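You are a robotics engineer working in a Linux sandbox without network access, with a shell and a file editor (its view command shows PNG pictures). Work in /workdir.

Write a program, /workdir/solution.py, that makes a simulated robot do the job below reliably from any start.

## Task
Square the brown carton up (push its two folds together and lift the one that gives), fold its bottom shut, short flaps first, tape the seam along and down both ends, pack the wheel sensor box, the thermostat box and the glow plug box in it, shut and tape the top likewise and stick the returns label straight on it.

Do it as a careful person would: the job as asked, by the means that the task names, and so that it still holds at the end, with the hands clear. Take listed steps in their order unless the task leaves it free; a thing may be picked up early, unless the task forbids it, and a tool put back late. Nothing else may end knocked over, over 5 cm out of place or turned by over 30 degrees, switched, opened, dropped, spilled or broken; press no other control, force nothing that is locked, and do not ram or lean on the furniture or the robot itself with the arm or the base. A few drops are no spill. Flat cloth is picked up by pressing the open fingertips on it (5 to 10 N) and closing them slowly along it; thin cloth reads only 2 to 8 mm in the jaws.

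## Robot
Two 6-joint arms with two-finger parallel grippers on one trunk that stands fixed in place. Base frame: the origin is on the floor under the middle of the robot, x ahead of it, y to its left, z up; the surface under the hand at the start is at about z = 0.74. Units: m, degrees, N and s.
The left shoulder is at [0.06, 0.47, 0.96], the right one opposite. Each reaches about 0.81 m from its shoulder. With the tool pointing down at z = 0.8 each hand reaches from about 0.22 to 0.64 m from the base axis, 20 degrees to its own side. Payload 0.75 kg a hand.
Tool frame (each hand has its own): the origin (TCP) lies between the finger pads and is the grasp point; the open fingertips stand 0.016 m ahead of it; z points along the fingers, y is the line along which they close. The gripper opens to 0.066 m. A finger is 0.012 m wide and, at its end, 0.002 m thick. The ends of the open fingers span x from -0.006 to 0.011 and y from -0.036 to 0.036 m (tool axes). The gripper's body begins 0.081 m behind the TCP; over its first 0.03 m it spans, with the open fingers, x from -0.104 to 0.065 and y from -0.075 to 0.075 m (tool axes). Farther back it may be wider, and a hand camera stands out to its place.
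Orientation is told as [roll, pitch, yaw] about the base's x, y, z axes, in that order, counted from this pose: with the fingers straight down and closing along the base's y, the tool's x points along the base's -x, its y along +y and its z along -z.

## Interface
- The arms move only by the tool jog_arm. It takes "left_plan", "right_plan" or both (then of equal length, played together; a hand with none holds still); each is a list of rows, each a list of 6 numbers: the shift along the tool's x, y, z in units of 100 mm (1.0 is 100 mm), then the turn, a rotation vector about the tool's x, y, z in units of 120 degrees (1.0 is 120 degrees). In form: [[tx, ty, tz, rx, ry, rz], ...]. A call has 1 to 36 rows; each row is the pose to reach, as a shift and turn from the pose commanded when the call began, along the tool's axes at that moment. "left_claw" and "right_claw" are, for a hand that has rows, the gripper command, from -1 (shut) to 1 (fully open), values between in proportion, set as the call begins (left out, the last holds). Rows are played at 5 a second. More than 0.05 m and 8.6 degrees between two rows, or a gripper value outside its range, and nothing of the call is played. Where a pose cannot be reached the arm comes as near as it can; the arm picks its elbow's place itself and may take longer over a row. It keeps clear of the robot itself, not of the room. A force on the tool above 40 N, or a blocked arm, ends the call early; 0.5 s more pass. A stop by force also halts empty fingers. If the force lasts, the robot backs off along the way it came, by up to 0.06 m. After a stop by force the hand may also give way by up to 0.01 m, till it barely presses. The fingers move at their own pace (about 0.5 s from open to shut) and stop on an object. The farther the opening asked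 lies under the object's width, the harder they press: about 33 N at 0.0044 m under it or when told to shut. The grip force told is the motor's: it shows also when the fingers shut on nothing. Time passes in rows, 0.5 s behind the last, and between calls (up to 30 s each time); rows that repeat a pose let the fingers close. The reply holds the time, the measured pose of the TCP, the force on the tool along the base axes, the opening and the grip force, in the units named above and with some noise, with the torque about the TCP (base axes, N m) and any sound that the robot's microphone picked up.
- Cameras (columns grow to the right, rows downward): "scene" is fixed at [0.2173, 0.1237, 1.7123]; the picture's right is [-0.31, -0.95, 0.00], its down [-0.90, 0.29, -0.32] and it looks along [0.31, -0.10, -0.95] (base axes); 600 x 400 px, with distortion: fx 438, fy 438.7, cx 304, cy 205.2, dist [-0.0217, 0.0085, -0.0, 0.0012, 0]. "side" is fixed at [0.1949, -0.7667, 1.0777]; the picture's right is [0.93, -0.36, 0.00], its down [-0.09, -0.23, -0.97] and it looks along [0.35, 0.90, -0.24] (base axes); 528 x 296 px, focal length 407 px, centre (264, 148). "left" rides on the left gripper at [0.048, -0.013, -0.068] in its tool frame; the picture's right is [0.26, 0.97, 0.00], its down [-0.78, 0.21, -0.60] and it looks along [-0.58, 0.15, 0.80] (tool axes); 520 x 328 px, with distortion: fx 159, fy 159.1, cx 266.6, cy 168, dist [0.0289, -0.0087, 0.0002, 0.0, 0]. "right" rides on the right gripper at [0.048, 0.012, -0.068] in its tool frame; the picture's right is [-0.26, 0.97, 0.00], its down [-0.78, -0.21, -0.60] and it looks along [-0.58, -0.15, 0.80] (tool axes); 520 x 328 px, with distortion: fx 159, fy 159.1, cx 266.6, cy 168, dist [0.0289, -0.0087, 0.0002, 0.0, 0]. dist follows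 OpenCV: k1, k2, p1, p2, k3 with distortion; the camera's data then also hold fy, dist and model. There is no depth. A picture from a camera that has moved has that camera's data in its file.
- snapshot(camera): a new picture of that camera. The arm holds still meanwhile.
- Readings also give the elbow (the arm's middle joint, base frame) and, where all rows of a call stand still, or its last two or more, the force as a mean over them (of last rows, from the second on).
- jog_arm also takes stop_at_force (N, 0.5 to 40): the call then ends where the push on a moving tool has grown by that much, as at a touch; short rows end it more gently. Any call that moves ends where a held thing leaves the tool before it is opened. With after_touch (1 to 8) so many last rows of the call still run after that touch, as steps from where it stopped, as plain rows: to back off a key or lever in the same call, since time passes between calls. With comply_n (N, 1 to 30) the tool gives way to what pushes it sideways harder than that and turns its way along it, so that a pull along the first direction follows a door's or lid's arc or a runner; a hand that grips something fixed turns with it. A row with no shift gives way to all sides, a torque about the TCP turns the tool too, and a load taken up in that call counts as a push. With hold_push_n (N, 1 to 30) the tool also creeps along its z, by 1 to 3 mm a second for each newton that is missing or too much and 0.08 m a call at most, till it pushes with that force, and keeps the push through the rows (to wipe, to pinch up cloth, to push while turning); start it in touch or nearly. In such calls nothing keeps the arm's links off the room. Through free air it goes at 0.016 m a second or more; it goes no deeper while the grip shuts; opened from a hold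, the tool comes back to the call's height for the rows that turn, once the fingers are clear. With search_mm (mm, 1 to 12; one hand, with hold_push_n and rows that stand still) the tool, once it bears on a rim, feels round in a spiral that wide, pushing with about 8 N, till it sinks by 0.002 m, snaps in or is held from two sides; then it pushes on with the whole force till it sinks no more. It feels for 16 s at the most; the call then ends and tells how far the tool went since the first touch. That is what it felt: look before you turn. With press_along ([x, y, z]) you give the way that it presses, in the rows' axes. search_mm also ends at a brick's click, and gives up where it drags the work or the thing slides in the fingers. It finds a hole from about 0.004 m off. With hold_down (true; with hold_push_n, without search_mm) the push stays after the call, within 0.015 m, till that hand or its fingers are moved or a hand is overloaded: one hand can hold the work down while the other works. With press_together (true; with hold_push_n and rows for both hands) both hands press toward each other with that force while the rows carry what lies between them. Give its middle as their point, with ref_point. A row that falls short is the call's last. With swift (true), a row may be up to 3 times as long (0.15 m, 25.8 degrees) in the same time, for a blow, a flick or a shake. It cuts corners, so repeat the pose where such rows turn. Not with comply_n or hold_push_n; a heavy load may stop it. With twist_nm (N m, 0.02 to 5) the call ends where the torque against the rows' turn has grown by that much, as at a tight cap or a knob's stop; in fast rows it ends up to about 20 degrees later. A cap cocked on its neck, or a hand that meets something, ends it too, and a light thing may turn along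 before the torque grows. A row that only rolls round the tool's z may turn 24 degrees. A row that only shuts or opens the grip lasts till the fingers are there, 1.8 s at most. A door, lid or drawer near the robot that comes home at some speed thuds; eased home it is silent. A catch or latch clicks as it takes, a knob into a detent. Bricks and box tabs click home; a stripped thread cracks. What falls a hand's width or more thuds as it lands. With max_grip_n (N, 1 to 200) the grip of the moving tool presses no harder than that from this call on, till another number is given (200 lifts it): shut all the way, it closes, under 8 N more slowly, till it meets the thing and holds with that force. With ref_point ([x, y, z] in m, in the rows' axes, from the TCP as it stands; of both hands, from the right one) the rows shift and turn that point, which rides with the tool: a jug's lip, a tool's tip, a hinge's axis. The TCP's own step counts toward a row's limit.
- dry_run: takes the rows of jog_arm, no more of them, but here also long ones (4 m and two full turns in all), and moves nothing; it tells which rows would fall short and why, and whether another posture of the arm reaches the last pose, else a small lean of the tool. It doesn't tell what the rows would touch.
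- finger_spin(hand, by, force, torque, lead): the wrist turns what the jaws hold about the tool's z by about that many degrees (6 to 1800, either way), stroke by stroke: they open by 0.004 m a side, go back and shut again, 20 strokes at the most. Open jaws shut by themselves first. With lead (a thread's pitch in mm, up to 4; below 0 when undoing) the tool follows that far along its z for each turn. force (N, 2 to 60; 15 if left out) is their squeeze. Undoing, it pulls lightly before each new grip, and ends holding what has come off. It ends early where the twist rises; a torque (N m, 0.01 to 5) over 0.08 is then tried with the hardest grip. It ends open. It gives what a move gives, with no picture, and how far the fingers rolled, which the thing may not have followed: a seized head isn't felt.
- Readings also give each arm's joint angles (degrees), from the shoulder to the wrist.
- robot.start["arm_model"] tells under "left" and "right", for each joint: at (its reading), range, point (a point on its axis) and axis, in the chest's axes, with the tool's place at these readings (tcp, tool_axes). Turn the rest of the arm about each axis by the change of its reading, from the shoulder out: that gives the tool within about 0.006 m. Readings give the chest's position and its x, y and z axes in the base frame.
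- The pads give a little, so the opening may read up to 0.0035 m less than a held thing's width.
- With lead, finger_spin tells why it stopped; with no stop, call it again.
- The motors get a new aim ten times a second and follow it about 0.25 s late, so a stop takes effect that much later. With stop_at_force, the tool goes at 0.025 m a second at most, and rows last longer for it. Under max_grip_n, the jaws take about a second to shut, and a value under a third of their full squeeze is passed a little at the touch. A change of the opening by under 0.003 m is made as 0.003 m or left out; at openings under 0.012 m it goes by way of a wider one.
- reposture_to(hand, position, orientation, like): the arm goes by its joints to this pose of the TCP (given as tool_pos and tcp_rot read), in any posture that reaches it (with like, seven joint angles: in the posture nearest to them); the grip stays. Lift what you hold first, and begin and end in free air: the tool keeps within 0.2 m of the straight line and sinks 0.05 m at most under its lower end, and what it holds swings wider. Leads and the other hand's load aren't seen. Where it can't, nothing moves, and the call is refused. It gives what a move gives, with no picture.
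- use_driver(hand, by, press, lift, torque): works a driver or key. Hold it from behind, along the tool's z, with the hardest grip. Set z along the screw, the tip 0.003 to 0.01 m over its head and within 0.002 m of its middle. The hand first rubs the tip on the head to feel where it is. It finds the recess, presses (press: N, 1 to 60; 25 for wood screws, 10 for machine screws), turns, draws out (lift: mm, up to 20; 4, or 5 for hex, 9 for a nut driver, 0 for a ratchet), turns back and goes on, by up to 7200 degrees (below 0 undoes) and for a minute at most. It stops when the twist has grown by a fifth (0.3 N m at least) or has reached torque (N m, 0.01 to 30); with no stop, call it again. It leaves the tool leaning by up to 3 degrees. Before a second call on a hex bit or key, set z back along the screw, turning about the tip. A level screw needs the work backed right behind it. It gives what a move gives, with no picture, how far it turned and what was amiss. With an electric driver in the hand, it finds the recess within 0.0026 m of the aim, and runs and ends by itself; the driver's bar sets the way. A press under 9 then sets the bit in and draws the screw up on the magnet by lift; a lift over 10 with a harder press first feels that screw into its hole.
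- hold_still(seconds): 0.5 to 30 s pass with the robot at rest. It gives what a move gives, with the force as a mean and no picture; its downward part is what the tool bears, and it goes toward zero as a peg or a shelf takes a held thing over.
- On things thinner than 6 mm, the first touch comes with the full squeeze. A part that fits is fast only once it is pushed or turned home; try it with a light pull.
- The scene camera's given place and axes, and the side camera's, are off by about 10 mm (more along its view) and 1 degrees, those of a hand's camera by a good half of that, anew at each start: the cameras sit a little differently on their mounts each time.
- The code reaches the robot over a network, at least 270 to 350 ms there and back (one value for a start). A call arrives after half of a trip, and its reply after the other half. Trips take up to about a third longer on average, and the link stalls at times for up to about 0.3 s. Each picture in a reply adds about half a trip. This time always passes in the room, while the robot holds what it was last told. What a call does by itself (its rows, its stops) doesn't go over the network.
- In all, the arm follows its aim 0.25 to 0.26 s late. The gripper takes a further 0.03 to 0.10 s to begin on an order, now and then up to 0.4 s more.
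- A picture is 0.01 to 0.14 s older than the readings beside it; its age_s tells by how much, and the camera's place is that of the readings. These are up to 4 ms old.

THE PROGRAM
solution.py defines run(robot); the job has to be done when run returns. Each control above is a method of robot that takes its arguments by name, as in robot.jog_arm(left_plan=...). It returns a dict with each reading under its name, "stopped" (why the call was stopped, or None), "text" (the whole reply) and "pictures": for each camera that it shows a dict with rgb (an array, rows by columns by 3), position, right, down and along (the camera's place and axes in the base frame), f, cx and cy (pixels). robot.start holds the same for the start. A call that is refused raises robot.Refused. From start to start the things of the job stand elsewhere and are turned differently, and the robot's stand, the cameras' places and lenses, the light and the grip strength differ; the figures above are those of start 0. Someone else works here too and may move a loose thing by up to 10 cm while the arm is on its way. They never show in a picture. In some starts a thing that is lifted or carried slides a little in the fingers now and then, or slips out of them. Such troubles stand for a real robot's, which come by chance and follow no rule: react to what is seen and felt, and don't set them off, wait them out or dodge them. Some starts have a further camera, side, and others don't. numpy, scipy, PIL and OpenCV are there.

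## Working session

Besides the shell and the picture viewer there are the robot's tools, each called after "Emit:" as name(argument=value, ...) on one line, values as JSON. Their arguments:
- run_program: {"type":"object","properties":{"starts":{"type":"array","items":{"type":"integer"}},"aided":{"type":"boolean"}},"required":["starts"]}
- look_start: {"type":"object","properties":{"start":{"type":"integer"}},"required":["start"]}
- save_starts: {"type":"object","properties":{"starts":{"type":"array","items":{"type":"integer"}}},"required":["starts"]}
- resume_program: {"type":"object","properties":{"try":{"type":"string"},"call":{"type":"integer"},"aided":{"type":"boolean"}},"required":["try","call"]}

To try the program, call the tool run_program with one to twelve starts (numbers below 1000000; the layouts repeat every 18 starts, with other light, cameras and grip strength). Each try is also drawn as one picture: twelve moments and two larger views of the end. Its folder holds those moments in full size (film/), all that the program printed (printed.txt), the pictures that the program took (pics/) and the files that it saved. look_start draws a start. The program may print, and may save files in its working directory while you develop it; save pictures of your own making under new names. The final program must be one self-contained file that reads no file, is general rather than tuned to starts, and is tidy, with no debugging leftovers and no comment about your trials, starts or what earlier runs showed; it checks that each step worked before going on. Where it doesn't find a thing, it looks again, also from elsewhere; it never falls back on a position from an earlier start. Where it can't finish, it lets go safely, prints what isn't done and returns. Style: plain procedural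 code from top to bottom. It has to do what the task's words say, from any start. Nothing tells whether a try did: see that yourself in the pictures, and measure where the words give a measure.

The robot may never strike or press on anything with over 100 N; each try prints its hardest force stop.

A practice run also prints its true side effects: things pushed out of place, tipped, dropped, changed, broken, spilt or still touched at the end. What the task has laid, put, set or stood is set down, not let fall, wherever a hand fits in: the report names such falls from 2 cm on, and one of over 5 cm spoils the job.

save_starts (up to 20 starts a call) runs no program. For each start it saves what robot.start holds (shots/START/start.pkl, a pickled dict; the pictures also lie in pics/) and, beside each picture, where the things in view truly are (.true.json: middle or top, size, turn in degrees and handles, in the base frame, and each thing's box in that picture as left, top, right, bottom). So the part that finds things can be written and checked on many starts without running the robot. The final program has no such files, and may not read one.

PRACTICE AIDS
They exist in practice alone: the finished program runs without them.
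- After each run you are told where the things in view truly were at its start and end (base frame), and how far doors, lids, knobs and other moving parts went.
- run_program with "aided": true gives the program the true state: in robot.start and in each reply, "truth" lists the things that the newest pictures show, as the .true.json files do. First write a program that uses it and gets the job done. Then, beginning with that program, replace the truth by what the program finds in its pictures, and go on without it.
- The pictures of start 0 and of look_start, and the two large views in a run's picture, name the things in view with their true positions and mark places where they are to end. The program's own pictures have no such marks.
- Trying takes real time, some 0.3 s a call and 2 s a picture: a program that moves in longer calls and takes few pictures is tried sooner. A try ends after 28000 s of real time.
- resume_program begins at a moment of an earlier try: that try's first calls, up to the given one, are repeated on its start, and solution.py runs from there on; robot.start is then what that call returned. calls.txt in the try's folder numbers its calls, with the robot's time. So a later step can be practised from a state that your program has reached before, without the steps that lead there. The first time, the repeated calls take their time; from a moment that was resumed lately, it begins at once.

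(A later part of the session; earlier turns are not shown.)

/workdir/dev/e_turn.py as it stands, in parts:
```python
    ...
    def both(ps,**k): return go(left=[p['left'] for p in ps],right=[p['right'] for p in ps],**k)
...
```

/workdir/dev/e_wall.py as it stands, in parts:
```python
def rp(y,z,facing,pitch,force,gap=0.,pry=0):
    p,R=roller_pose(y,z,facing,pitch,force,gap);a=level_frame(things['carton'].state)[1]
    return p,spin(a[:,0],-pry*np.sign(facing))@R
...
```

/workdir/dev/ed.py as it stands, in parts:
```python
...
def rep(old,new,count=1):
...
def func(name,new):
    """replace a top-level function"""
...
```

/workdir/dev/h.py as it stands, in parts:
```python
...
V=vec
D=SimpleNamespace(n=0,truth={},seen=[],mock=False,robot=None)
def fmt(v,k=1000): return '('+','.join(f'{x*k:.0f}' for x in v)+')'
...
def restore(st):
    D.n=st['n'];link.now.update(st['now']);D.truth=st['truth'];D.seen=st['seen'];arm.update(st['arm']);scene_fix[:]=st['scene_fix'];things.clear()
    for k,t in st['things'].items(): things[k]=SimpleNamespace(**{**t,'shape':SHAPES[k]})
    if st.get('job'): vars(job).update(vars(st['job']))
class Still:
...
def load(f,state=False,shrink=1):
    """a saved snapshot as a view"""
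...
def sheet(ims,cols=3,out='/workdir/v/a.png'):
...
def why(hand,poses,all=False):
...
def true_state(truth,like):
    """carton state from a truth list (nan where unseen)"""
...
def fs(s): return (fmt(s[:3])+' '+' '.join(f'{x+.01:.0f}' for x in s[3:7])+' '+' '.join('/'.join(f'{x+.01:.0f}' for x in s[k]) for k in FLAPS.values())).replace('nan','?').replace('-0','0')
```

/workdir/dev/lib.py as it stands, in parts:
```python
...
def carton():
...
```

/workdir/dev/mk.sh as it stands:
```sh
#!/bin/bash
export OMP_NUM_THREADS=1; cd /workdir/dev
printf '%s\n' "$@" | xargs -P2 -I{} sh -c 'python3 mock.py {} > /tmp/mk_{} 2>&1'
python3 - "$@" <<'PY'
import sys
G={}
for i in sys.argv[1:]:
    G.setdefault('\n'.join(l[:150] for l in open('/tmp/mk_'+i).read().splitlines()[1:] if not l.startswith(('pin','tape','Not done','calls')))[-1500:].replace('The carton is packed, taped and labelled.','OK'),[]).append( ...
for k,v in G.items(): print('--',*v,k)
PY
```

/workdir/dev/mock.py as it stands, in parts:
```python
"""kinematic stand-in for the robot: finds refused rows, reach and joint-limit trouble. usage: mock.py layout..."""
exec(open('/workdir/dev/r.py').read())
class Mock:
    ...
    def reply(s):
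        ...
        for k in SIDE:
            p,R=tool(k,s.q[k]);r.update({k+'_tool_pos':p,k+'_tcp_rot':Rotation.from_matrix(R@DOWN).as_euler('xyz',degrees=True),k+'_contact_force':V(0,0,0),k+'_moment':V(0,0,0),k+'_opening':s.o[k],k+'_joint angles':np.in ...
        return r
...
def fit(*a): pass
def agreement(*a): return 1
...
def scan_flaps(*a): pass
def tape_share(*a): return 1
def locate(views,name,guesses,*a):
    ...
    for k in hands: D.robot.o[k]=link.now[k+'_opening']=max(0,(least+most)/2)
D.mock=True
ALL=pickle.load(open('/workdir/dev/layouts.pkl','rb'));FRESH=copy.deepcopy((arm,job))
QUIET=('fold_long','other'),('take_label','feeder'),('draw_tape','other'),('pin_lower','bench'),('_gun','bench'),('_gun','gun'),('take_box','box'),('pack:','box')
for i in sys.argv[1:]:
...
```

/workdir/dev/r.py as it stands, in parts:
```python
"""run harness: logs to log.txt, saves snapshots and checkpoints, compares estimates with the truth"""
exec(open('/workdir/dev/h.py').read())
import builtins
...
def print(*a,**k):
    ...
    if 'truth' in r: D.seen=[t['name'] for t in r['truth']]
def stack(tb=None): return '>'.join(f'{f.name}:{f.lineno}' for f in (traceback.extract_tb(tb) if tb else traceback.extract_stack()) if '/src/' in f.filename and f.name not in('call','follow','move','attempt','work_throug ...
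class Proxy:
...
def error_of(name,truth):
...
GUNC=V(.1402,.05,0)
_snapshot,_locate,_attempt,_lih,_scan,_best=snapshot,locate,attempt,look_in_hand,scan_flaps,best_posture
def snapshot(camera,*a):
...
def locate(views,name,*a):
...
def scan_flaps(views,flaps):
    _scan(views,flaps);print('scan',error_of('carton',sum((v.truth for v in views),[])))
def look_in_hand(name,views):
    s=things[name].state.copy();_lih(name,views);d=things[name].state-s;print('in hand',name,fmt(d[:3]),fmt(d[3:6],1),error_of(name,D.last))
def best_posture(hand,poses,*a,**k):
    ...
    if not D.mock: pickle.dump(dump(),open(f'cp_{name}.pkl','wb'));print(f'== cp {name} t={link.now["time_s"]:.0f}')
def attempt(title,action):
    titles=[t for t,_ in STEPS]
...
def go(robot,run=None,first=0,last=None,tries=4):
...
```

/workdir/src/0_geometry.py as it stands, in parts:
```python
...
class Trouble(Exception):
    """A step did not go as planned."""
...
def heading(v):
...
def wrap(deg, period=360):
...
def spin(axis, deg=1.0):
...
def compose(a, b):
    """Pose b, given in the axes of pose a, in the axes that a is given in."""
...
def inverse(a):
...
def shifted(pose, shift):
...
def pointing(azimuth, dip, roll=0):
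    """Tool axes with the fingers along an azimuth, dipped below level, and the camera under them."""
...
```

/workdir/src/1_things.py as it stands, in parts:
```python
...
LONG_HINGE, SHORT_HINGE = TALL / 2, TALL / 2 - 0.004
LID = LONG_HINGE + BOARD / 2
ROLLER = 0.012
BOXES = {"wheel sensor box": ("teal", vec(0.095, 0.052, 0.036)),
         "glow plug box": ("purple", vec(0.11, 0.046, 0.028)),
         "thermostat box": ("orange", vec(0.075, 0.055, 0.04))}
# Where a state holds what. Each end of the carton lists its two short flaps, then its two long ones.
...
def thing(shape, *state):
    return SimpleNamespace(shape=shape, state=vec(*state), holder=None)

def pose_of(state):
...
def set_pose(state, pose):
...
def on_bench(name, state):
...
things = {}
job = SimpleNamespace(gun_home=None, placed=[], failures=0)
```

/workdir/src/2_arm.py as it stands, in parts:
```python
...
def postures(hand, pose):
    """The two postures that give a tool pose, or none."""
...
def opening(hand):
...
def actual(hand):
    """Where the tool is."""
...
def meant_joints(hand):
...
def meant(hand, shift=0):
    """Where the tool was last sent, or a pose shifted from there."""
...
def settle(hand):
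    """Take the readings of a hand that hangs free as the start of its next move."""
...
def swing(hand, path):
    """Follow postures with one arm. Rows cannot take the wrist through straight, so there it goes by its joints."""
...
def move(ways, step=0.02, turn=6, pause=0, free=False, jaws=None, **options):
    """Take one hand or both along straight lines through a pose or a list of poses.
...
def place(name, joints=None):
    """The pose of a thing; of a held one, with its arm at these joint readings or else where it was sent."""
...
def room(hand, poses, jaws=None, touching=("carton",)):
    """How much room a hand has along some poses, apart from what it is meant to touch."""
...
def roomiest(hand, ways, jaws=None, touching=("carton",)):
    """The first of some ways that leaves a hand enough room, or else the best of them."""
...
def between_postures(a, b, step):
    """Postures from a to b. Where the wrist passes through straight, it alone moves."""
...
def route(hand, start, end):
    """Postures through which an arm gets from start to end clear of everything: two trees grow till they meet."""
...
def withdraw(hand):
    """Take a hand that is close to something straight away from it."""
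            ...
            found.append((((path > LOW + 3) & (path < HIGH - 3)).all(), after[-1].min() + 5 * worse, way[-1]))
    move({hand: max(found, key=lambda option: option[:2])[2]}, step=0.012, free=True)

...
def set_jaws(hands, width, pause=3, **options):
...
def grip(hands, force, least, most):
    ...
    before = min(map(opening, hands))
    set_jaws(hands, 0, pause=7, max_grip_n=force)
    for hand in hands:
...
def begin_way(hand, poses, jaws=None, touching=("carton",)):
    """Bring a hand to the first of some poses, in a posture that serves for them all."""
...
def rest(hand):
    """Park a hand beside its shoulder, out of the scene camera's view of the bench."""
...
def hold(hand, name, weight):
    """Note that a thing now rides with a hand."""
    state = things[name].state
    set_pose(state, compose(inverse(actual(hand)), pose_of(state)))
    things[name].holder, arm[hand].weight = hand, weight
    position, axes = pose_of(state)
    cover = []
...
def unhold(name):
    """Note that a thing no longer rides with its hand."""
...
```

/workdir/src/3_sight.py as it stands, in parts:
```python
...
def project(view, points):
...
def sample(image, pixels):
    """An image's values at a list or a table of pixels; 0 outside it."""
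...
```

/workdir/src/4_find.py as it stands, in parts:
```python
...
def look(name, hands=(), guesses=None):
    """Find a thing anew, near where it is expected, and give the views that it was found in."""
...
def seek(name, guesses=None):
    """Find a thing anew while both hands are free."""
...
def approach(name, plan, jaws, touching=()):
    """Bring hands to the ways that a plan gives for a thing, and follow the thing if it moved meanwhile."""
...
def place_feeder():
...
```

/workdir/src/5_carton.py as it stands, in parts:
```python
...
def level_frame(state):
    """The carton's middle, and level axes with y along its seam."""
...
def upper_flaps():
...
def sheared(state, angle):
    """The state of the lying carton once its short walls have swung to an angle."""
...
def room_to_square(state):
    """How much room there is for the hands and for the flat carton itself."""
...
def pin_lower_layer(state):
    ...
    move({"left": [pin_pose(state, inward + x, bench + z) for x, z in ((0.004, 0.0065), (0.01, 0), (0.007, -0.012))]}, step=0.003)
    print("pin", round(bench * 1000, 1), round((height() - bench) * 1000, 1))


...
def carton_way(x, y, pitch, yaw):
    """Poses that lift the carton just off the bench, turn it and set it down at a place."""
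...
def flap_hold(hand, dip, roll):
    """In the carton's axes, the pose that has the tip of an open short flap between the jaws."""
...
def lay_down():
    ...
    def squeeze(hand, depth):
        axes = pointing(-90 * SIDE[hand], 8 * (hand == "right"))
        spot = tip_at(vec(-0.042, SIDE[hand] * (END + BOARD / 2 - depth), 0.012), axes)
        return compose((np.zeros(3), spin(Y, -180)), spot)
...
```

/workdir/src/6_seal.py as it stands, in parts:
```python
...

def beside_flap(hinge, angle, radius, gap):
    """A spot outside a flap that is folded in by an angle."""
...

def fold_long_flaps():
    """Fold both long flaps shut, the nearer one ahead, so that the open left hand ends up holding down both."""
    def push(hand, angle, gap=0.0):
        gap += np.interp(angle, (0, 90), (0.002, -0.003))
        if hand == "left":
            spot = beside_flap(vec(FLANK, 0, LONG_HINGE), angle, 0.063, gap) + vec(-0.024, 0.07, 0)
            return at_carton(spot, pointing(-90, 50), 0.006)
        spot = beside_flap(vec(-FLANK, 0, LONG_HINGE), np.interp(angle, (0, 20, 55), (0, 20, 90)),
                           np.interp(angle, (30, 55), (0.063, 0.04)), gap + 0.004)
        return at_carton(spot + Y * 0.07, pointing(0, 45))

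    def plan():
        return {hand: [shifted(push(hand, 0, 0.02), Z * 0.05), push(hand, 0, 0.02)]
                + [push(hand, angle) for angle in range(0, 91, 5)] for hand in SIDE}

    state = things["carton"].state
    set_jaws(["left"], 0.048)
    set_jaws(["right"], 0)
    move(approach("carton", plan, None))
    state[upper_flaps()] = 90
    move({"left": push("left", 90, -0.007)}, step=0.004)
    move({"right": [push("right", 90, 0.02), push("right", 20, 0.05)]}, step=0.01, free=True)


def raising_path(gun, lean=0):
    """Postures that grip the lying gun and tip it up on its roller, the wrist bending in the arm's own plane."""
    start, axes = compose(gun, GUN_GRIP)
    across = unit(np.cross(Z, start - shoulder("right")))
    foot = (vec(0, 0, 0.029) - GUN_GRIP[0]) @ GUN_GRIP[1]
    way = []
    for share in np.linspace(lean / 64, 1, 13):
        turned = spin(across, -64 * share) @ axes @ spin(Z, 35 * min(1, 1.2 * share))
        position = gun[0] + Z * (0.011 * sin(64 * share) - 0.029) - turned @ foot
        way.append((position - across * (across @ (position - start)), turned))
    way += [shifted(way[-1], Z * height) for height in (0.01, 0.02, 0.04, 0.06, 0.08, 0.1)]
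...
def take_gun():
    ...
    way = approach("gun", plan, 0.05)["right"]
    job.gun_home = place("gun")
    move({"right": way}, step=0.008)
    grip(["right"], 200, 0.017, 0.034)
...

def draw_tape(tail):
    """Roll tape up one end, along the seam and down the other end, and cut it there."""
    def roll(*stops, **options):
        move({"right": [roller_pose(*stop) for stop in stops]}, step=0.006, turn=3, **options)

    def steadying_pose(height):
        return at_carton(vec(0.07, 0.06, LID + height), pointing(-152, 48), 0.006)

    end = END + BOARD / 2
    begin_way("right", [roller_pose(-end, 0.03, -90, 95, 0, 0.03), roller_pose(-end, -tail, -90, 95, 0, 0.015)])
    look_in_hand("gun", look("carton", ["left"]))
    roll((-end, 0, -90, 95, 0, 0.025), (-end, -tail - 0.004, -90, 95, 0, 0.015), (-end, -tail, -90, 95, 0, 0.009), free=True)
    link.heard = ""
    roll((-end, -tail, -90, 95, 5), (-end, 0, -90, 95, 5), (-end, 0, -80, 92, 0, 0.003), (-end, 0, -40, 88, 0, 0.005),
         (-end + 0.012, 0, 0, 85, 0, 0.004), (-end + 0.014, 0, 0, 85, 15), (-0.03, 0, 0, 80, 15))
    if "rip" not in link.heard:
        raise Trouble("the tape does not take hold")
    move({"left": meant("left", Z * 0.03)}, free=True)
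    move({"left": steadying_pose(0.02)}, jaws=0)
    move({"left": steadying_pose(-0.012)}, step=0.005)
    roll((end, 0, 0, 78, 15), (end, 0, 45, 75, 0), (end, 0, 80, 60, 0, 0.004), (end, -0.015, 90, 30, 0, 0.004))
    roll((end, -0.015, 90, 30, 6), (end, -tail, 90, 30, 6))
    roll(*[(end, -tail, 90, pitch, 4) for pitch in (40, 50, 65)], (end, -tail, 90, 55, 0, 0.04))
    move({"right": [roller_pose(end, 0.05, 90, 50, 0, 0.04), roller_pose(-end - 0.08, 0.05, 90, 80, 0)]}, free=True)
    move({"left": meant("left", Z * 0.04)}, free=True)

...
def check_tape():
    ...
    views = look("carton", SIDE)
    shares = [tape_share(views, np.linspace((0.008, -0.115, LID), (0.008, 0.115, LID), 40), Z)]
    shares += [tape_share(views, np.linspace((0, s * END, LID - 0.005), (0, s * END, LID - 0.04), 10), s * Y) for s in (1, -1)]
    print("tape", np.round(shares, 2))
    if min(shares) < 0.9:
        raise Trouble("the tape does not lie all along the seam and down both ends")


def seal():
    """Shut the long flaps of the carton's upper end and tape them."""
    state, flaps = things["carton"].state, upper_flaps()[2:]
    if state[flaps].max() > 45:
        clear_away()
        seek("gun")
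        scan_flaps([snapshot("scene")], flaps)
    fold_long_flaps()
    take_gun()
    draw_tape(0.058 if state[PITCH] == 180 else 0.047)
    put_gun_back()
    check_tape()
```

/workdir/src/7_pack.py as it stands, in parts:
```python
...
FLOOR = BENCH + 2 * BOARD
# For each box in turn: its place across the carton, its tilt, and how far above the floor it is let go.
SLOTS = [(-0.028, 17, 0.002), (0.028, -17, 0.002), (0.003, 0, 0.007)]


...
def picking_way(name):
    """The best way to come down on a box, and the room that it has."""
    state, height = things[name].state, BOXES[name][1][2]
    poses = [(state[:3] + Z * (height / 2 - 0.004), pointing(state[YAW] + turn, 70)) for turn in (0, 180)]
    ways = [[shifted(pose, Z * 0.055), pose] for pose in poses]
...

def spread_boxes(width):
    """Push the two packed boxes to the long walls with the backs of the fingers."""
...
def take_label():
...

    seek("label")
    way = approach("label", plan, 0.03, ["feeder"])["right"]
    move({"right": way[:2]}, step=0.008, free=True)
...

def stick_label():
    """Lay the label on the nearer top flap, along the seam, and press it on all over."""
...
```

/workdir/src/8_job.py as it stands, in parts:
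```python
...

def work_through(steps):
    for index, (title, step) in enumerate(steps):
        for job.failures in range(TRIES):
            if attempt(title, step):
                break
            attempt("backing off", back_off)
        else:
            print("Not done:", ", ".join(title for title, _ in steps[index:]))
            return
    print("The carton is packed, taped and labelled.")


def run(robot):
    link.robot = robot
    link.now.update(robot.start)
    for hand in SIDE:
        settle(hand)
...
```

View /workdir/v/a.png

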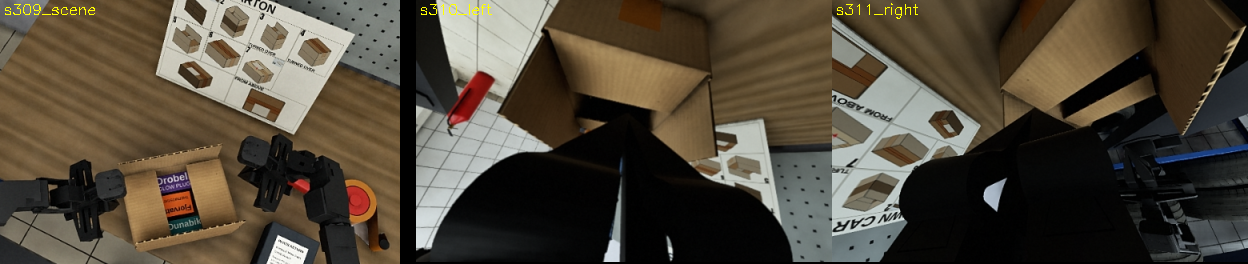

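```bash
cd /workdir && cp -r src old/src_ctx8 && cat > /tmp/e1.py <<'E'
import sys;sys.path.insert(0,'/workdir/dev')
from ed import *
# --- arm
rep('''    move({hand: max(found, key=lambda option: option[:2])[2]}, step=0.012, free=True)''','''    move({hand: max(found, key=lambda option: option[:2])[2]}, step=0.008, free=True)''')
func('travel','''
def travel(hand, end):
    """Bring an arm through free air to a posture, more slowly with a load."""
    if abs(meant_joints(hand) - end).max() > 10:
        withdraw(hand)
    stops = route(hand, meant_joints(hand), end)
    swing(hand, np.vstack([between_postures(a, b, 45 / (5 + arm[hand].weight)) for a, b in zip(stops, stops[1:])]))
    settle(hand)
    if abs(meant_joints(hand) - end).max() > 45:
        raise Trouble(f"the {hand} arm took another posture")
''')
rep('''    set_jaws(hands, 0, pause=7, max_grip_n=force)''','''    set_jaws(hands, 0, pause=9, max_grip_n=force)''')
rep('''    state = things[name].state
    set_pose(state, compose(inverse(actual(hand)), pose_of(state)))
    things[name].holder, arm[hand].weight = hand, weight
''','''    state = things[name].state
    things[name].home, things[name].holder, arm[hand].weight = pose_of(state), hand, weight
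    set_pose(state, compose(inverse(actual(hand)), pose_of(state)))
''')
rep('state=vec(*state), holder=None)','state=vec(*state), holder=None, home=None)')
rep('job = SimpleNamespace(gun_home=None, placed','job = SimpleNamespace(placed')
rep('''    job.gun_home = place("gun")\n''','')
rep('job.gun_home','things["gun"].home',None)
func('look_in_hand','''
def look_in_hand(name, cameras=()):
    """See how a held thing sits between the fingers, in which it may have slid."""
    state, before, found = things[name].state, things[name].state.copy(), []
    views = [snapshot(things[name].holder, 2), *map(snapshot, cameras)]
    for slide, tilt in product((0, -0.015, 0.015), (0, -10, 10)):
        set_pose(state, compose((X * slide, spin(Y, tilt)), pose_of(before)))
        fit(views, [name], [(state, [0.01, 0.0005, 0.015, 0.5, 5, 0.5])], (16, 12, 8, 4, 3))
        found.append((agreement(views, name), state.copy()))
    score, state[:] = max(found, key=lambda pair: pair[0])
    if score < 0.25:
        state[:] = before
        raise Trouble(f"the {name} is not seen in the hand")
''')
# --- seal
func('fold_long_flaps','''
def fold_long_flaps():
    """Fold both long flaps shut, the nearer one ahead, so that the open left hand ends up holding down both."""
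    def push(hand, angle, gap=0.0):
        gap += np.interp(angle, (0, 90), (0.002, -0.003))
        if hand == "left":
            spot = beside_flap(vec(FLANK, 0, LONG_HINGE), angle, 0.063, gap) + vec(-0.024, 0.07, 0)
            return at_carton(spot - X * np.interp(angle, (40, 80), (0, slide)), pointing(-90, 50), 0.006)
        spot = beside_flap(vec(-FLANK, 0, LONG_HINGE), np.interp(angle, (0, 20, 55), (0, 20, 90)),
                           np.interp(angle, (30, 55), (0.063, 0.04)), gap + 0.004)
        return at_carton(spot + Y * 0.07, pointing(0, 45))

    def plan():
        return {hand: [shifted(push(hand, 0, 0.02), Z * 0.05), push(hand, 0, 0.02)]
                + [push(hand, angle) for angle in range(0, 91, 5)] for hand in SIDE}

    state = things["carton"].state
    # An empty carton slides a little before its unbroken creases give.
    slide = 0.012 if state[PITCH] == 180 and state[upper_flaps()[2:]].max() < 20 else 0
    set_jaws(["left"], 0.048)
    set_jaws(["right"], 0)
    move(approach("carton", plan, None))
    state[upper_flaps()] = 90
    move({"left": push("left", 90, -0.007)}, step=0.004)
    move({"right": [push("right", 90, 0.02), push("right", 20, 0.05)]}, step=0.01, free=True)
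    look("carton", SIDE)
    across, _, height = fingertips("left")
    if abs(across) > 0.02 or height > LID + 0.009:
        raise Trouble("the long flaps do not lie shut under the left hand")
''')
rep('''def beside_flap(''','''def fingertips(hand):
    """Where a hand's fingertips are, in the carton's level axes."""
    position, axes = compose(inverse(level_frame(things["carton"].state)), actual(hand))
    return position + axes @ vec(0.006, 0, 0.016)


def beside_flap(''')
func('roller_pose','''
def roller_pose(y, z, facing, pitch, gap=0.0, force=0.0, pry=0.0):
    """The tool pose that has the gun's roller at a gap from, or pressing on, a spot along the seam or under it.

    facing is the way that the carton faces there, pitch that of the handle, both about the axis across the seam.
    To press on an end wall, the hand twists further by pry, as the handle first levers the jaws apart.
    """
    normal, handle = vec(0, sin(facing), cos(facing)), vec(0, cos(pitch), sin(pitch))
    roller = vec(0, y, LID + z) + normal * (ROLLER + gap)
    position, axes = compose((roller, np.c_[handle, np.cross(X, handle), X]), inverse(pose_of(things["gun"].state)))
    give = normal * force * vec(0, 0.0014, 0.001)
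    twist = np.cross(roller - position, normal * force) * 5 + X * pry * normal[1]
    return compose(level_frame(things["carton"].state), (position - give, spin(-twist) @ axes))


def roll(*stops, free=False):
    move({"right": [roller_pose(*stop) for stop in stops]}, step=0.006, turn=2.5, free=free)


def start_tape(tail):
    """Press the tape's end on the right wall, harder if need be, till it unwinds. Give the twist that this took."""
    first = np.interp(link.now["right_finger_force"], (22, 33, 43), (17, 8, 4))
    for pry in first + vec(0, 4, 8):
        look_in_hand("gun", ("scene", "left"))
        roll((-WALL, -0.02, -90, 95, 0.02), (-WALL, -tail - 0.004, -90, 95, 0.015), (-WALL, -tail, -90, 95, 0.009), free=True)
        link.heard = ""
        roll(*[(-WALL, z, -90, 95, 0, 5, pry) for z in (-tail, 0.03 - tail)])
        if "rip" in link.heard:
            return pry
        roll((-WALL, 0.03 - tail, -90, 95, 0.02), free=True)
    raise Trouble("the tape does not take hold")
''')
func('draw_tape','''
def draw_tape(tail):
    """Roll tape up the right end, along the seam and down the left end, and cut it there."""
    def steadying_pose(height):
        return at_carton(vec(0.07, 0.06, LID + height), pointing(-152, 48), 0.006)

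    begin_way("right", [roller_pose(-WALL, 0.03, -90, 95, 0.03), roller_pose(-WALL, -tail, -90, 95, 0.015)])
    look("carton", ["left"])
    pry = start_tape(tail)
    roll((-WALL, 0, -90, 95, 0, 5, pry), (-WALL, 0.004, -80, 92, 0.003), free=True)
    look_in_hand("gun", ("scene", "left"))
    roll((-WALL, 0.003, -75, 92, 0.003), (-WALL, 0, -40, 88, 0.005), (0.012 - WALL, 0, 0, 85, 0.004),
         (0.014 - WALL, 0, 0, 85, 0, 15), (-0.03, 0, 0, 80, 0, 15))
    move({"left": meant("left", Z * 0.03)}, free=True)
    move({"left": steadying_pose(0.02)}, jaws=0)
    move({"left": steadying_pose(-0.012)}, step=0.005)
    roll((WALL, 0, 0, 78, 0, 15))
    roll((WALL, 0, 45, 75), (WALL, 0, 60, 70, 0.004), free=True)
    look_in_hand("gun", ["scene"])
    roll((WALL, 0, 80, 60, 0.004), (WALL, -0.012, 90, 30, 0.004))
    roll(*[(WALL, z, 90, 30, 0, 6, 0.8 * pry) for z in (-0.012, -tail)])
    roll(*[(WALL, -tail, 90, pitch, 0, 4) for pitch in (40, 50, 65)], (WALL, -tail, 90, 55, 0.04))
    roll((WALL, 0.05, 90, 50, 0.04), (0.04, 0.05, 90, 70), free=True)
    move({"left": meant("left", Z * 0.04)}, free=True)
''')
func('tape_share','''
def tape_share(views, start, end, facing):
    """The share of a line on the carton, given in its level axes, that is redder than the card to its sides."""
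    middle, axes = level_frame(things["carton"].state)
    spots = np.linspace(start, end, 20)[:, None] + np.outer([-0.014, -0.01, 0.01, 0.014, -0.039, -0.035, 0.035, 0.039], X)
    points, taped = middle + spots @ axes.T, np.zeros(len(spots), bool)
    for view in views:
        if (eye(view)[0] - points[0, 0]) @ axes @ facing > 0.02:
            lab = sample(view.lab, project(view, points))
            redness = lab[..., 1] / (lab[..., 0] + 16)
            taped |= (redness[:, :4].mean(axis=1) > redness[:, 4:].max(axis=1) + 0.1) & (lab[..., 2] > 6).all(axis=1)
    return taped.mean()


def seam_share(views):
    return tape_share(views, (0, 0.01 - WALL, LID), (0, WALL - 0.01, LID), Z)
''')
rep('''    shares = [tape_share(views, np.linspace((0.008, -0.115, LID), (0.008, 0.115, LID), 40), Z)]
    shares += [tape_share(views, np.linspace((0, s * END, LID - 0.005), (0, s * END, LID - 0.04), 10), s * Y) for s in (1, -1)]
    print("tape", np.round(shares, 2))
    if min(shares) < 0.9:
''','''    ends = [tape_share(views, (0, s * WALL, LID - 0.008), (0, s * WALL, LID - 0.035), s * Y) for s in (1, -1)]
    if min(seam_share(views), *ends) < 0.9:
''')
func('seal','''
def seal():
    """Shut the long flaps of the carton's upper end and tape them."""
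    state, flaps = things["carton"].state, upper_flaps()[2:]
    if job.failures:
        clear_away()
        seek("gun")
        guesses = np.tile(state, (3, 1))
        guesses[:, flaps] = [0], [52], [90]
        seek("carton", list(guesses))
        views = [snapshot("scene")]
        if seam_share(views) > 0.3:
            state[flaps] = 90
        else:
            state[flaps] = 40
            scan_flaps(views, flaps)
        to_work()
    fold_long_flaps()
    take_gun()
    draw_tape(0.058 if state[PITCH] == 180 else 0.047)
    put_gun_back()
    check_tape()
''')
rep('''LID = LONG_HINGE + BOARD / 2
''','''WALL, LID = END + BOARD / 2, LONG_HINGE + BOARD / 2
''')
rep('(END + BOARD / 2 - depth)','(WALL - depth)')
rep('''    print("pin", round(bench * 1000, 1), round((height() - bench) * 1000, 1))\n''','')
# --- pack
rep('''         "glow plug box": ("purple", vec(0.11, 0.046, 0.028)),
         "thermostat box": ("orange", vec(0.075, 0.055, 0.04))}''','''         "thermostat box": ("orange", vec(0.075, 0.055, 0.04)),
         "glow plug box": ("purple", vec(0.11, 0.046, 0.028))}''')
rep('''# For each box in turn: its place across the carton, its tilt, and how far above the floor it is let go.
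SLOTS = [(-0.028, 17, 0.002), (0.028, -17, 0.002), (0.003, 0, 0.007)]
''','''# The boxes lie side by side along the seam: at the near wall, at the far wall, and the last between them.
SLOTS = dict(zip(BOXES, (-1, 1, 0)))
''')
rep('''    state, height = things[name].state, BOXES[name][1][2]
    poses = [(state[:3] + Z * (height / 2 - 0.004), pointing''','''    state, height = things[name].state, BOXES[name][1][2] / 2 + (-0.004 if SLOTS[name] else 0.003)
    poses = [(state[:3] + Z * height, pointing''')
func('spread_boxes','''
def in_carton(name):
    """The corners of a box, in the carton's level axes."""
    position, axes = compose(inverse(level_frame(things["carton"].state)), place(name))
    return position + (list(product((-0.5, 0.5), repeat=3)) * BOXES[name][1]) @ axes.T


def middle_gap():
    """From where to where, across the carton, the first two boxes leave room for the third."""
    near, far, _ = BOXES
    return vec(in_carton(near)[:, 0].max(), in_carton(far)[:, 0].min())


def look_inside(names):
    """Look straight down into the carton and find some boxes on its floor."""
    ways = [[at_carton(Z * 0.17, pointing(-90, 50, roll))] for roll in (150, -150)]
    begin_way("left", roomiest("left", ways, 0.066, ()), 0.066, ())
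    views = look("carton", ["left"])[1:]
    middle, axes = level_frame(things["carton"].state)
    for name in names:
        x, y, _ = middle + axes[:, 0] * SLOTS[name] * 0.05
        guess = vec(x, y, FLOOR + BOXES[name][1][2] / 2, 0, 0, heading(axes[:, 1]))
        if not locate(views, name, [guess], (0.05, 0.05, 30), 0.4):
            raise Trouble(f"the {name} is not seen in the carton")


def work_inside(poses):
    """Take the shut left fingers through some poses in the carton."""
    way = entering_way(poses[0]) + poses[1:-1] + entering_way(poses[-1])[::-1]
    begin_way("left", way, 0, ("carton", *BOXES))
    move({"left": way[:3]}, step=0.015, free=True)
    move({"left": way[2:-2]}, step=0.005, turn=3)
    move({"left": way[-2:]}, free=True)
    look_inside(job.placed)


def spread_boxes(width):
    """Sweep the two packed boxes to the long walls, low down so that they do not tip."""
    for beyond in (0.003, 0.006, 0.01):
        start = at_carton(vec(middle_gap().mean(), 0, -0.03), pointing(-90, 70))
        ends = [at_carton(vec(side * (WIDE / 2 - BOXES[name][1][1] + beyond), in_carton(name)[:, 1].mean(), -0.03),
                          spin(Y, -22 * side) @ pointing(-90, 70)) for name, side in SLOTS.items() if side]
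        if np.diff(middle_gap()) < width + 0.01:
            work_inside([start, *ends, start])
    if np.diff(middle_gap()) < width + 0.004:
        raise Trouble("there is no room for the last box")


def centre_boxes():
    """Draw the boxes to the middle of the seam, clear of where the short flaps swing."""
    def excess(name):
        corners = in_carton(name)
        swept = np.sqrt(FLAP**2 - (SHORT_HINGE - corners[:, 2].max())**2)
        return abs(corners[:, 1]).max() + 0.003 + swept - END

    if job.failures:
        look_inside(BOXES)
    for _ in range(5):
        name = max(BOXES, key=excess)
        if excess(name) < 0:
            return
        top = in_carton(name).mean(axis=0) + vec(-0.008 * SLOTS[name], 0, BOXES[name][1][2] / 2)
        spots = [top + Z * 0.015, top - Z * 0.008, top - vec(0, top[1] + 0.003 * np.sign(top[1]), 0.008),
                 top + vec(0, -top[1], 0.015)]
        work_inside([at_carton(spot, spin(Y, -20 * SLOTS[name]) @ pointing(-90, 70), 0.006) for spot in spots])
    raise Trouble("a box lies in the way of the short flaps")
''')
func('pack','''
def put_in(name):
    """Set the held box down in its slot. Near a wall it is tilted, so that the hand clears the flap."""
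    state, size, side = things[name].state, BOXES[name][1], SLOTS[name]

    def plan():
        middle, axes = level_frame(things["carton"].state)
        spot = middle * [1, 1, 0] + axes @ vec(across + sin(17 * side) * (size[2] / 2 - 0.004), 0.001, 0)
        spot[2] = FLOOR + lift + (size[2] * cos(17 * side) + size[1] * abs(sin(17 * side))) / 2
        poses = [compose((spot, axes @ spin(Y, -17 * side) @ spin(Z, turn)), inverse(pose_of(state))) for turn in (90, -90)]
        return {"left": entering_way(min(poses, key=lambda pose: pose[1][:, 2] @ axes[:, 1]))}

    across, lift, play = (0.028 * side, 0.002, 0.01) if side else (middle_gap().mean(), 0.01, 0.006)
    approach("carton", plan, None, BOXES)
    look_in_hand(name)
    way = plan()["left"]
    move({"left": way}, step=0.012)
    if actual("left")[0][2] > way[-1][0][2] + 0.009:
        move({"left": way[1::-1]}, step=0.012, free=True)
        raise Trouble(f"the {name} does not get down to the carton's floor")
    unhold(name)
    set_jaws(["left"], size[1] + play)
    move({"left": way[1::-1]}, step=0.012, free=True)


def pack(name):
    state = things[name].state
    if not things[name].holder:
        seek("carton")
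        to_work()
        rest("right")
        seek(name, [on_bench(name, [*state[:3], 0, 0, state[YAW]])])
        if (abs(in_carton(name).mean(axis=0)[:2]) > (FLANK, END)).any():
            if not SLOTS[name]:
                look_inside(job.placed)
                spread_boxes(BOXES[name][1][1])
            take_box(name)
    if things[name].holder:
        put_in(name)
    look_inside([*job.placed, name])
    job.placed.append(name)
''')
rep('''    seek("label")
    way = approach("label"''','''    way = approach("label"''')
func('stick_label','''
def lay_label():
    """Lay the label on the nearer top flap, along the seam, and pin it there while the right fingers slide off it."""
    def lay(height, aside=0.0):
        pose = vec(-0.042 - aside, -min(height, 0.04)**2 / 0.22, LID + height), spin(Z, -90)
        return compose(compose(level_frame(things["carton"].state), pose), pinch)

    def plan():
        spots = [(0.07, 0.03, 0.06), (-0.04, -0.035, 0.03), (-0.04, -0.035, -0.012), (-0.04, -0.035, 0.012),
                 (-0.04, 0, 0.015), (-0.04, 0, -0.012), (-0.04, 0, 0.03)]
        ways = [[at_carton(Z * LID + spot, pointing(azimuth, 52), 0.006) for spot in spots] for azimuth in range(-135, -100, 10)]
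        return {"right": [lay(0.1), lay(0.011)], "left": roomiest("left", ways, 0)}

    pinch = inverse(pose_of(things["label"].state))
    set_jaws(["left"], 0)
    pinning = approach("carton", plan, None)["left"]
    move({"right": lay(0.06)}, free=True)
    move({"right": [lay(height) for height in (0.04, 0.03, 0.02, 0.011)]}, step=0.004)
    move({"left": pinning[:-1]}, step=0.008)
    unhold("label")
    job.placed.append("label")
    move({"right": lay(0.015)}, jaws=0.013, pause=3)
    move({"right": [lay(0.015, 0.04), lay(0.05, 0.08)]}, step=0.004, free=True)
    move({"left": pinning[-1]}, step=0.008, free=True)
    rest("right")


def label_on_lid():
    middle, axes = level_frame(things["carton"].state)
    return vec(*middle + axes @ vec(-0.042, 0, LID), 0, 0, heading(-axes[:, 1]))


def stick_label():
    """Bring the label to the carton and press it on all over."""
    def plan():
        spots = [(-0.05, 0.05), *product(np.linspace(-0.05, 0.05, 7), (0.012, -0.01, 0.012)), (0.05, 0.07)]
        return {"left": [at_carton(vec(-0.042, y, LID + height), pointing(-90, 55), 0.006) for y, height in spots]}

    label = things["label"]
    if not label.holder:
        clear_away()
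        seek("carton")
        seek("label", label.home and [vec(*label.home[0], 0, 0, heading(label.home[1][:, 0])), label_on_lid()])
        if label.state[2] < label_on_lid()[2] - 0.01:
            take_label()
    if label.holder:
        lay_label()
    label.state[:] = label_on_lid()
    move(approach("carton", plan, 0.03, ["label"]), step=0.008, free=True)
    set_jaws(["left"], 0.066)
    look("carton", ["left"])
    look("label", ["left"], [label_on_lid()])
    if abs(wrap(label.state[YAW] - label_on_lid()[YAW], 180)) > 5:
        print("The label is stuck on, but askew.")
''')
# --- job
rep('''def attempt(title''','''def put_back(name):
    """Set a held box or the label down where it was taken."""
    hand = things[name].holder
    pose = compose(things[name].home, inverse(pose_of(things[name].state)))
    way = [shifted(pose, Z * 0.06), pose]
    begin_way(hand, way, None, ["feeder"])
    move({hand: way}, step=0.008)
    unhold(name)
    set_jaws([hand], opening(hand) + 0.016)
    move({hand: way[0]}, free=True)


def attempt(title''')
func('work_through','''
def work_through(steps):
    for index, (title, step) in enumerate(steps):
        for job.failures in range(TRIES):
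            if attempt(title, step):
                break
            if not attempt("backing off", back_off):
                attempt("backing off", back_off)
        else:
            for name in [name for name in things if things[name].holder]:
                attempt(f"putting the {name} back", put_gun_back if name == "gun" else partial(put_back, name))
            attempt("taking the hands clear", clear_away)
            print("Not done:", ", ".join(title for title, _ in steps[index:]))
            return
    print("The carton is packed, taped and labelled.")
''')
E
python3 /tmp/e1.py && python3 - <<'E'
s=open('/workdir/dev/r.py').read()
s=s.replace('''def look_in_hand(name,views):
    s=things[name].state.copy();_lih(name,views);d=things[name].state-s;print('in hand',name,fmt(d[:3]),fmt(d[3:6],1),error_of(name,D.last))''','''def look_in_hand(name,*a):
    s=things[name].state.copy();_lih(name,*a);d=things[name].state-s;print('in hand',name,fmt(d[:3]),fmt(d[3:6],1),error_of(name,D.truth.values()).split('|')[-1])
_share,_inside=tape_share,look_inside
def tape_share(views,a,b,facing):
    r=_share(views,a,b,facing);D.shares=getattr(D,'shares',[])[-2:]+[r]
    if facing[2] and len(views)>1: print('tape',D.shares)
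    return r
def look_inside(names):
    _inside(names)
    if not D.mock:
        m,a=level_frame(true_state(D.truth.values(),things['carton'].state))
        print('inside',*[fmt(in_carton(n).mean(0)[:2])+'/'+(fmt((D.truth[n]['centre']-m)@a-Z*in_carton(n).mean(0)) if n in D.truth else '') for n in names],fmt(middle_gap()) if len(names)>1 else '')''')
open('/workdir/dev/r.py','w').write(s)
s=open('/workdir/dev/h.py').read()
s=s.replace("things[k]=SimpleNamespace(**{**t,'shape':SHAPES[k]})","things[k]=SimpleNamespace(**{'home':getattr(st.get('job'),'gun_home',None) if k=='gun' else None,**t,'shape':SHAPES[k]})")
open('/workdir/dev/h.py','w').write(s)
s=open('/workdir/dev/mock.py').read()
s=s.replace('''D.mock=True''','''_wi=work_inside
def work_inside(p): D.swept=getattr(D,'swept',0)+1;_wi(p)
def look_inside(names):
    _inside(names);a=level_frame(things['carton'].state)[1];k=getattr(D,'swept',0)
    for i,n in enumerate(names): things[n].state[:3]+=a@V(SLOTS[n]*(.008 if k else -.008),.018*(-1)**i*(len(names)==3 and k==i+1),0)
D.mock=True''').replace("('pack:','box')","('pack:','box'),('centre_','box')")
open('/workdir/dev/mock.py','w').write(s)
E
time bash dev/mk.sh 0 3
```

```text
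-- 0 3 Traceback (most recent call last):
  File "/workdir/dev/mock.py", line 68, in <module>
    print('--- layout',i);go(m,tries=1)
                          ~~^^^^^^^^^^^
  File "<string>", line 93, in go
  File "/workdir/src/8_job.py", line 77, in work_through
    if attempt(title, step):
       ~~~~~~~^^^^^^^^^^^^^
  File "<string>", line 83, in attempt
  File "/workdir/src/8_job.py", line 67, in attempt
    action()
    ~~~~~~^^
  File "<string>", line 75, in traced
  File "/workdir/src/6_seal.py", line 232, in seal
    draw_tape(0.058 if state[PITCH] == 180 else 0.047)
    ~~~~~~~~~^^^^^^^^^^^^^^^^^^^^^^^^^^^^^^^^^^^^^^^^^
  File "/workdir/src/6_seal.py", line 167, in draw_tape
    pry = start_tape(tail)
  File "/workdir/src/6_seal.py", line 148, in start_tape
    first = np.interp(link.now["right_finger_force"], (22, 33, 43), (17, 8, 4))
                      ~~~~~~~~^^^^^^^^^^^^^^^^^^^^^^
KeyError: 'right_finger_force'
real	0m15.362s
user	0m26.887s
sys	0m0.683s
```

```bash
cd /workdir && sed -i "s/k+'_opening':s.o\[k\],/k+'_opening':s.o[k],k+'_finger_force':23,/" dev/mock.py && time bash dev/mk.sh 0 3
```

```text
-- 0 OK
   stick_label:249>lay_label:221 other left -0.057
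-- 3 OK
   square_up:109>pin_lower_layer:94 trunk left -0.0
   stick_label:249>lay_label:221 other left -0.057
real	0m44.094s
user	1m20.957s
sys	0m1.977s
```

```bash
cd /workdir && python3 - <<'E'
import sys;sys.path.insert(0,'/workdir/dev')
from ed import *
rep('''    move({"left": pinning[:-1]}, step=0.008)
    unhold("label")
    job.placed.append("label")
''','''    unhold("label")
    job.placed.append("label")
    move({"left": pinning[:-1]}, step=0.008)
''')
rep('''    for share in np.linspace(lean / 64, 1, 13):
        turned = spin(across, -64 * share) @ axes @ spin(Z, 35 * min(1, 1.2 * share))
        position = gun[0] + Z * (0.011 * sin(64 * share) - 0.029) - turned @ foot
''','''    for angle in np.linspace(lean, 74, 13):
        turned = spin(across, -angle) @ axes @ spin(Z, min(35, 0.65 * angle))
        position = gun[0] + Z * (0.011 * sin(angle) - 0.029) - turned @ foot
''')
E
time bash dev/mk.sh 0 3 6 7 8 11 14 1
```

```text
-- 0 6 7 8 1 OK
-- 3 OK
   square_up:109>pin_lower_layer:94 trunk left -0.0
-- 11 NO POSTURE left -0.016042965228106693
   0 (328,250,866) (68,17,148,-111,62,-15) trunk0 -0.016
raised at stand_bottom_up:10>stand_up:175>carry:158>approach:118
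Trouble while standing it bottom up: the left hand has no room or reach for its work.
-- 14 OK
   seal:233>put_gun_back:117>travel:339>withdraw:333 other right -0.004
real	2m47.741s
user	4m49.152s
sys	0m5.396s
```

```bash
cd /workdir && cat > /tmp/t1.py <<'E'
exec(open('/workdir/dev/h.py').read())
L=pickle.load(open('/workdir/dev/layouts.pkl','rb'))[11]
for n,s in L.items(): things[n]=thing(SHAPES[n],*s)
place_feeder()
for h in SIDE: arm[h].q=postures(h,(V(.24,.47*SIDE[h],1),pointing(0,85)))[0];link.now[h+'_opening']=.04
state=things['carton'].state
goals = [np.r_[x, y, state[2:YAW], yaw, state[SHEAR:]] for x, yaw, y in product((0.48, 0.47, 0.46), (0, -5, 3, -10, 6), np.arange(-0.03, 0.06, 0.02))]
goal = max(goals, key=lambda goal: min(room_to_square(goal), 0.003));print(fs(goal),room_to_square(goal))
def cw(hand,roll,dip,x=.41,y=0,pitch=180,yaw=0):
    way = [compose(pose, flap_hold(hand, dip, roll)) for pose in carton_way(x, y, pitch, yaw)]
    return [shifted(way[0], pointing(state[YAW], dip + 20)[:, 2] * -0.055), *way,(way[-1][0] + Z * 0.045, pointing(yaw, 68, roll))]
for g in (goal,np.r_[.46,.05,goal[2:5],6,goal[6:]],np.r_[.45,.05,goal[2:5],-10,goal[6:]],np.r_[.48,-.03,goal[2:5],0,goal[6:]]):
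  state[:]=sheared(g,88);print(fs(state))
  for h in SIDE:
    for roll_ in (0,180): print(h,roll_,[round(room(h,cw(h,roll_,d),.04)*1000,0) for d in (14,22,30,38,45)])
state[:]=sheared(goal,88);why('left',cw('left',0,22),True)
E
python3 /tmp/t1.py | sed 's/np.float64//g'
```

```text
(470,30,747) 0 90 -5 2 0/0/0/0 0/0/0/0 0.0034906521344087275
(477,112,829) 0 90 -5 88 0/0/0/0 0/0/0/0
left 0 [-inf, (1.0), -inf, -inf, -inf]
left 180 [(-17.0), (-16.0), -inf, -inf, -inf]
right 0 [(-5.0), (5.0), -inf, -inf, -inf]
right 180 [(-36.0), (-38.0), -inf, -inf, -inf]
(451,132,829) 0 90 6 88 0/0/0/0 0/0/0/0
left 0 [-inf, (-10.0), -inf, -inf, -inf]
left 180 [(-62.0), (-50.0), -inf, -inf, -inf]
right 0 [(-6.0), (5.0), -inf, -inf, -inf]
right 180 [(-38.0), (-38.0), -inf, -inf, -inf]
(464,131,829) 0 90 -10 88 0/0/0/0 0/0/0/0
left 0 [-inf, -inf, -inf, -inf, -inf]
left 180 [-inf, -inf, -inf, -inf, -inf]
right 0 [(-15.0), (-5.0), -inf, -inf, -inf]
right 180 [(-57.0), (-44.0), -inf, -inf, -inf]
(480,52,829) 0 90 0 88 0/0/0/0 0/0/0/0
left 0 [(2.0), (5.0), -inf, -inf, -inf]
left 180 [(-24.0), (-25.0), -inf, -inf, -inf]
right 0 [(2.0), (5.0), -inf, -inf, -inf]
right 180 [(-24.0), (-25.0), -inf, -inf, -inf]
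   0 (328,247,866) (68,17,148,-110,62,165) trunk0 0.034
   1 (369,243,829) (59,27,142,-122,62,171) wheel sensor box0 0.013
   2 (369,243,843) (59,24,143,-120,61,168) wheel sensor box0 0.027
   3 (369,223,886) (59,10,137,-100,45,141) trunk0 0.083
   4 (368,203,925) (58,4,128,-70,40,108) trunk0 0.118
   5 (366,182,959) (57,2,116,-44,47,81) trunk0 0.158
   6 (367,162,987) (55,5,102,-26,58,65) rack0 0.169
   7 (371,142,1007) (53,11,88,-15,70,56) rack0 0.19
   8 (377,122,1020) (50,19,73,-6,84,51) base 0.199
   9 (387,122,1025) (46,26,61,1,95,46) base 0.197
   10 (398,122,1022) (43,34,48,8,107,44) base 0.193
   11 (410,122,1010) (39,46,30,16,120,45) base 0.187
   12 (410,122,995) (39,45,36,15,116,44) base 0.188
   13 (410,122,1040) (52,17,74,-18,76,54) base 0.2
```

```bash
cd /workdir && cat > /tmp/t2.py <<'E'
exec(open('/tmp/t1.py').read().split('goals =')[0])
def cw(hand,roll,dip,x=.41,y=0,yaw=0,pitch=180):
    way = [compose(pose, flap_hold(hand, dip, roll)) for pose in carton_way(x, y, pitch, yaw)]
    return [shifted(way[0], pointing(state[YAW], dip + 20)[:, 2] * -0.055), *way,(way[-1][0] + Z * 0.045, pointing(yaw, 68, roll))]
g0=state.copy()
for n in BOXES: things.pop(n)
for x,y,yaw in ((.47,.03,-5),(.46,.05,6),(.45,.06,-12),(.48,-.03,0),(.49,-.04,-8),(.49,-.04,8)):
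  g0[[0,1,5]]=x,y,yaw;state[:]=sheared(g0,88);print(x,y,yaw)
  for e in((.41,0,0),(.385,0,0),(.36,0,0)):
    print('  ',e,*[h[0]+fmt([max(-.099,room(h,cw(h,0,d,*e),.04)) for d in (14,18,22,26,30,35)]) for h in SIDE])
E
python3 /tmp/t2.py
```

```text
0.47 0.03 -5
   (0.41, 0, 0) l(-99,-99,1,-99,-99,-99) r(-5,5,5,-99,-99,-99)
   (0.385, 0, 0) l(-99,-99,1,9,-99,-99) r(-5,5,12,11,-99,-99)
   (0.36, 0, 0) l(-99,-99,1,9,12,3) r(-5,5,12,12,12,3)
0.46 0.05 6
   (0.41, 0, 0) l(-99,-17,-10,-99,-99,-99) r(-6,3,5,-99,-99,-99)
   (0.385, 0, 0) l(-99,-17,-10,-1,-99,-99) r(-6,3,11,11,-99,-99)
   (0.36, 0, 0) l(-99,-17,-10,-1,5,3) r(-6,3,11,12,12,3)
0.45 0.06 -12
   (0.41, 0, 0) l(-99,-99,-99,-99,-99,-99) r(-99,-10,-5,-99,-99,-99)
   (0.385, 0, 0) l(-99,-99,-99,-99,-99,-99) r(-99,-10,-5,3,-99,-99)
   (0.36, 0, 0) l(-99,-99,-99,-99,-99,3) r(-99,-10,-5,3,11,3)
0.48 -0.03 0
   (0.41, 0, 0) l(2,12,5,-99,-99,-99) r(2,12,5,-99,-99,-99)
   (0.385, 0, 0) l(2,12,12,11,-99,-99) r(2,12,12,11,-99,-99)
   (0.36, 0, 0) l(2,12,12,12,12,3) r(2,12,12,12,12,3)
0.49 -0.04 -8
   (0.41, 0, 0) l(10,12,5,-99,-99,-99) r(2,12,5,-99,-99,-99)
   (0.385, 0, 0) l(10,12,12,11,-99,-99) r(2,12,12,11,-99,-99)
   (0.36, 0, 0) l(10,12,12,12,12,3) r(2,12,12,12,12,3)
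0.49 -0.04 8
   (0.41, 0, 0) l(-7,3,5,-99,-99,-99) r(4,12,5,-99,-99,-99)
   (0.385, 0, 0) l(-7,3,10,11,-99,-99) r(4,12,12,11,-99,-99)
   (0.36, 0, 0) l(-7,3,10,12,12,3) r(4,12,12,12,12,3)
```

```bash
cd /workdir && ls shots | tr '\n' ' '; cat > /tmp/t3.py <<'E'
exec(open('/workdir/dev/h.py').read())
I=[]
for k in (0,3,6,7,8,11,14,1):
    st=pickle.load(open(f'/workdir/shots/{k}/start.pkl','rb'));link.now.update(st);link.robot=Still(st['pictures']['scene']);v=snapshot('scene')
    y,x=np.meshgrid(np.arange(.6,-.65,-.004),np.arange(.85,.1,-.004));im=np.uint8(sample(np.float32(st['pictures']['scene']['rgb']),project(v,np.dstack([x,y,0*x+BENCH]))))[:,:,::-1].copy()
    for xx in(.2,.25,.3): im[int((.85-xx)/.004),::4]=0,255,0
    cv2.putText(im,str(k),(3,15),0,.5,(0,255,255),1);I.append(im)
sheet(I,4)
E
python3 /tmp/t3.py
```

```text
0 1 10 11 12 13 14 15 16 17 2 3 4 5 6 7 8 9 
```

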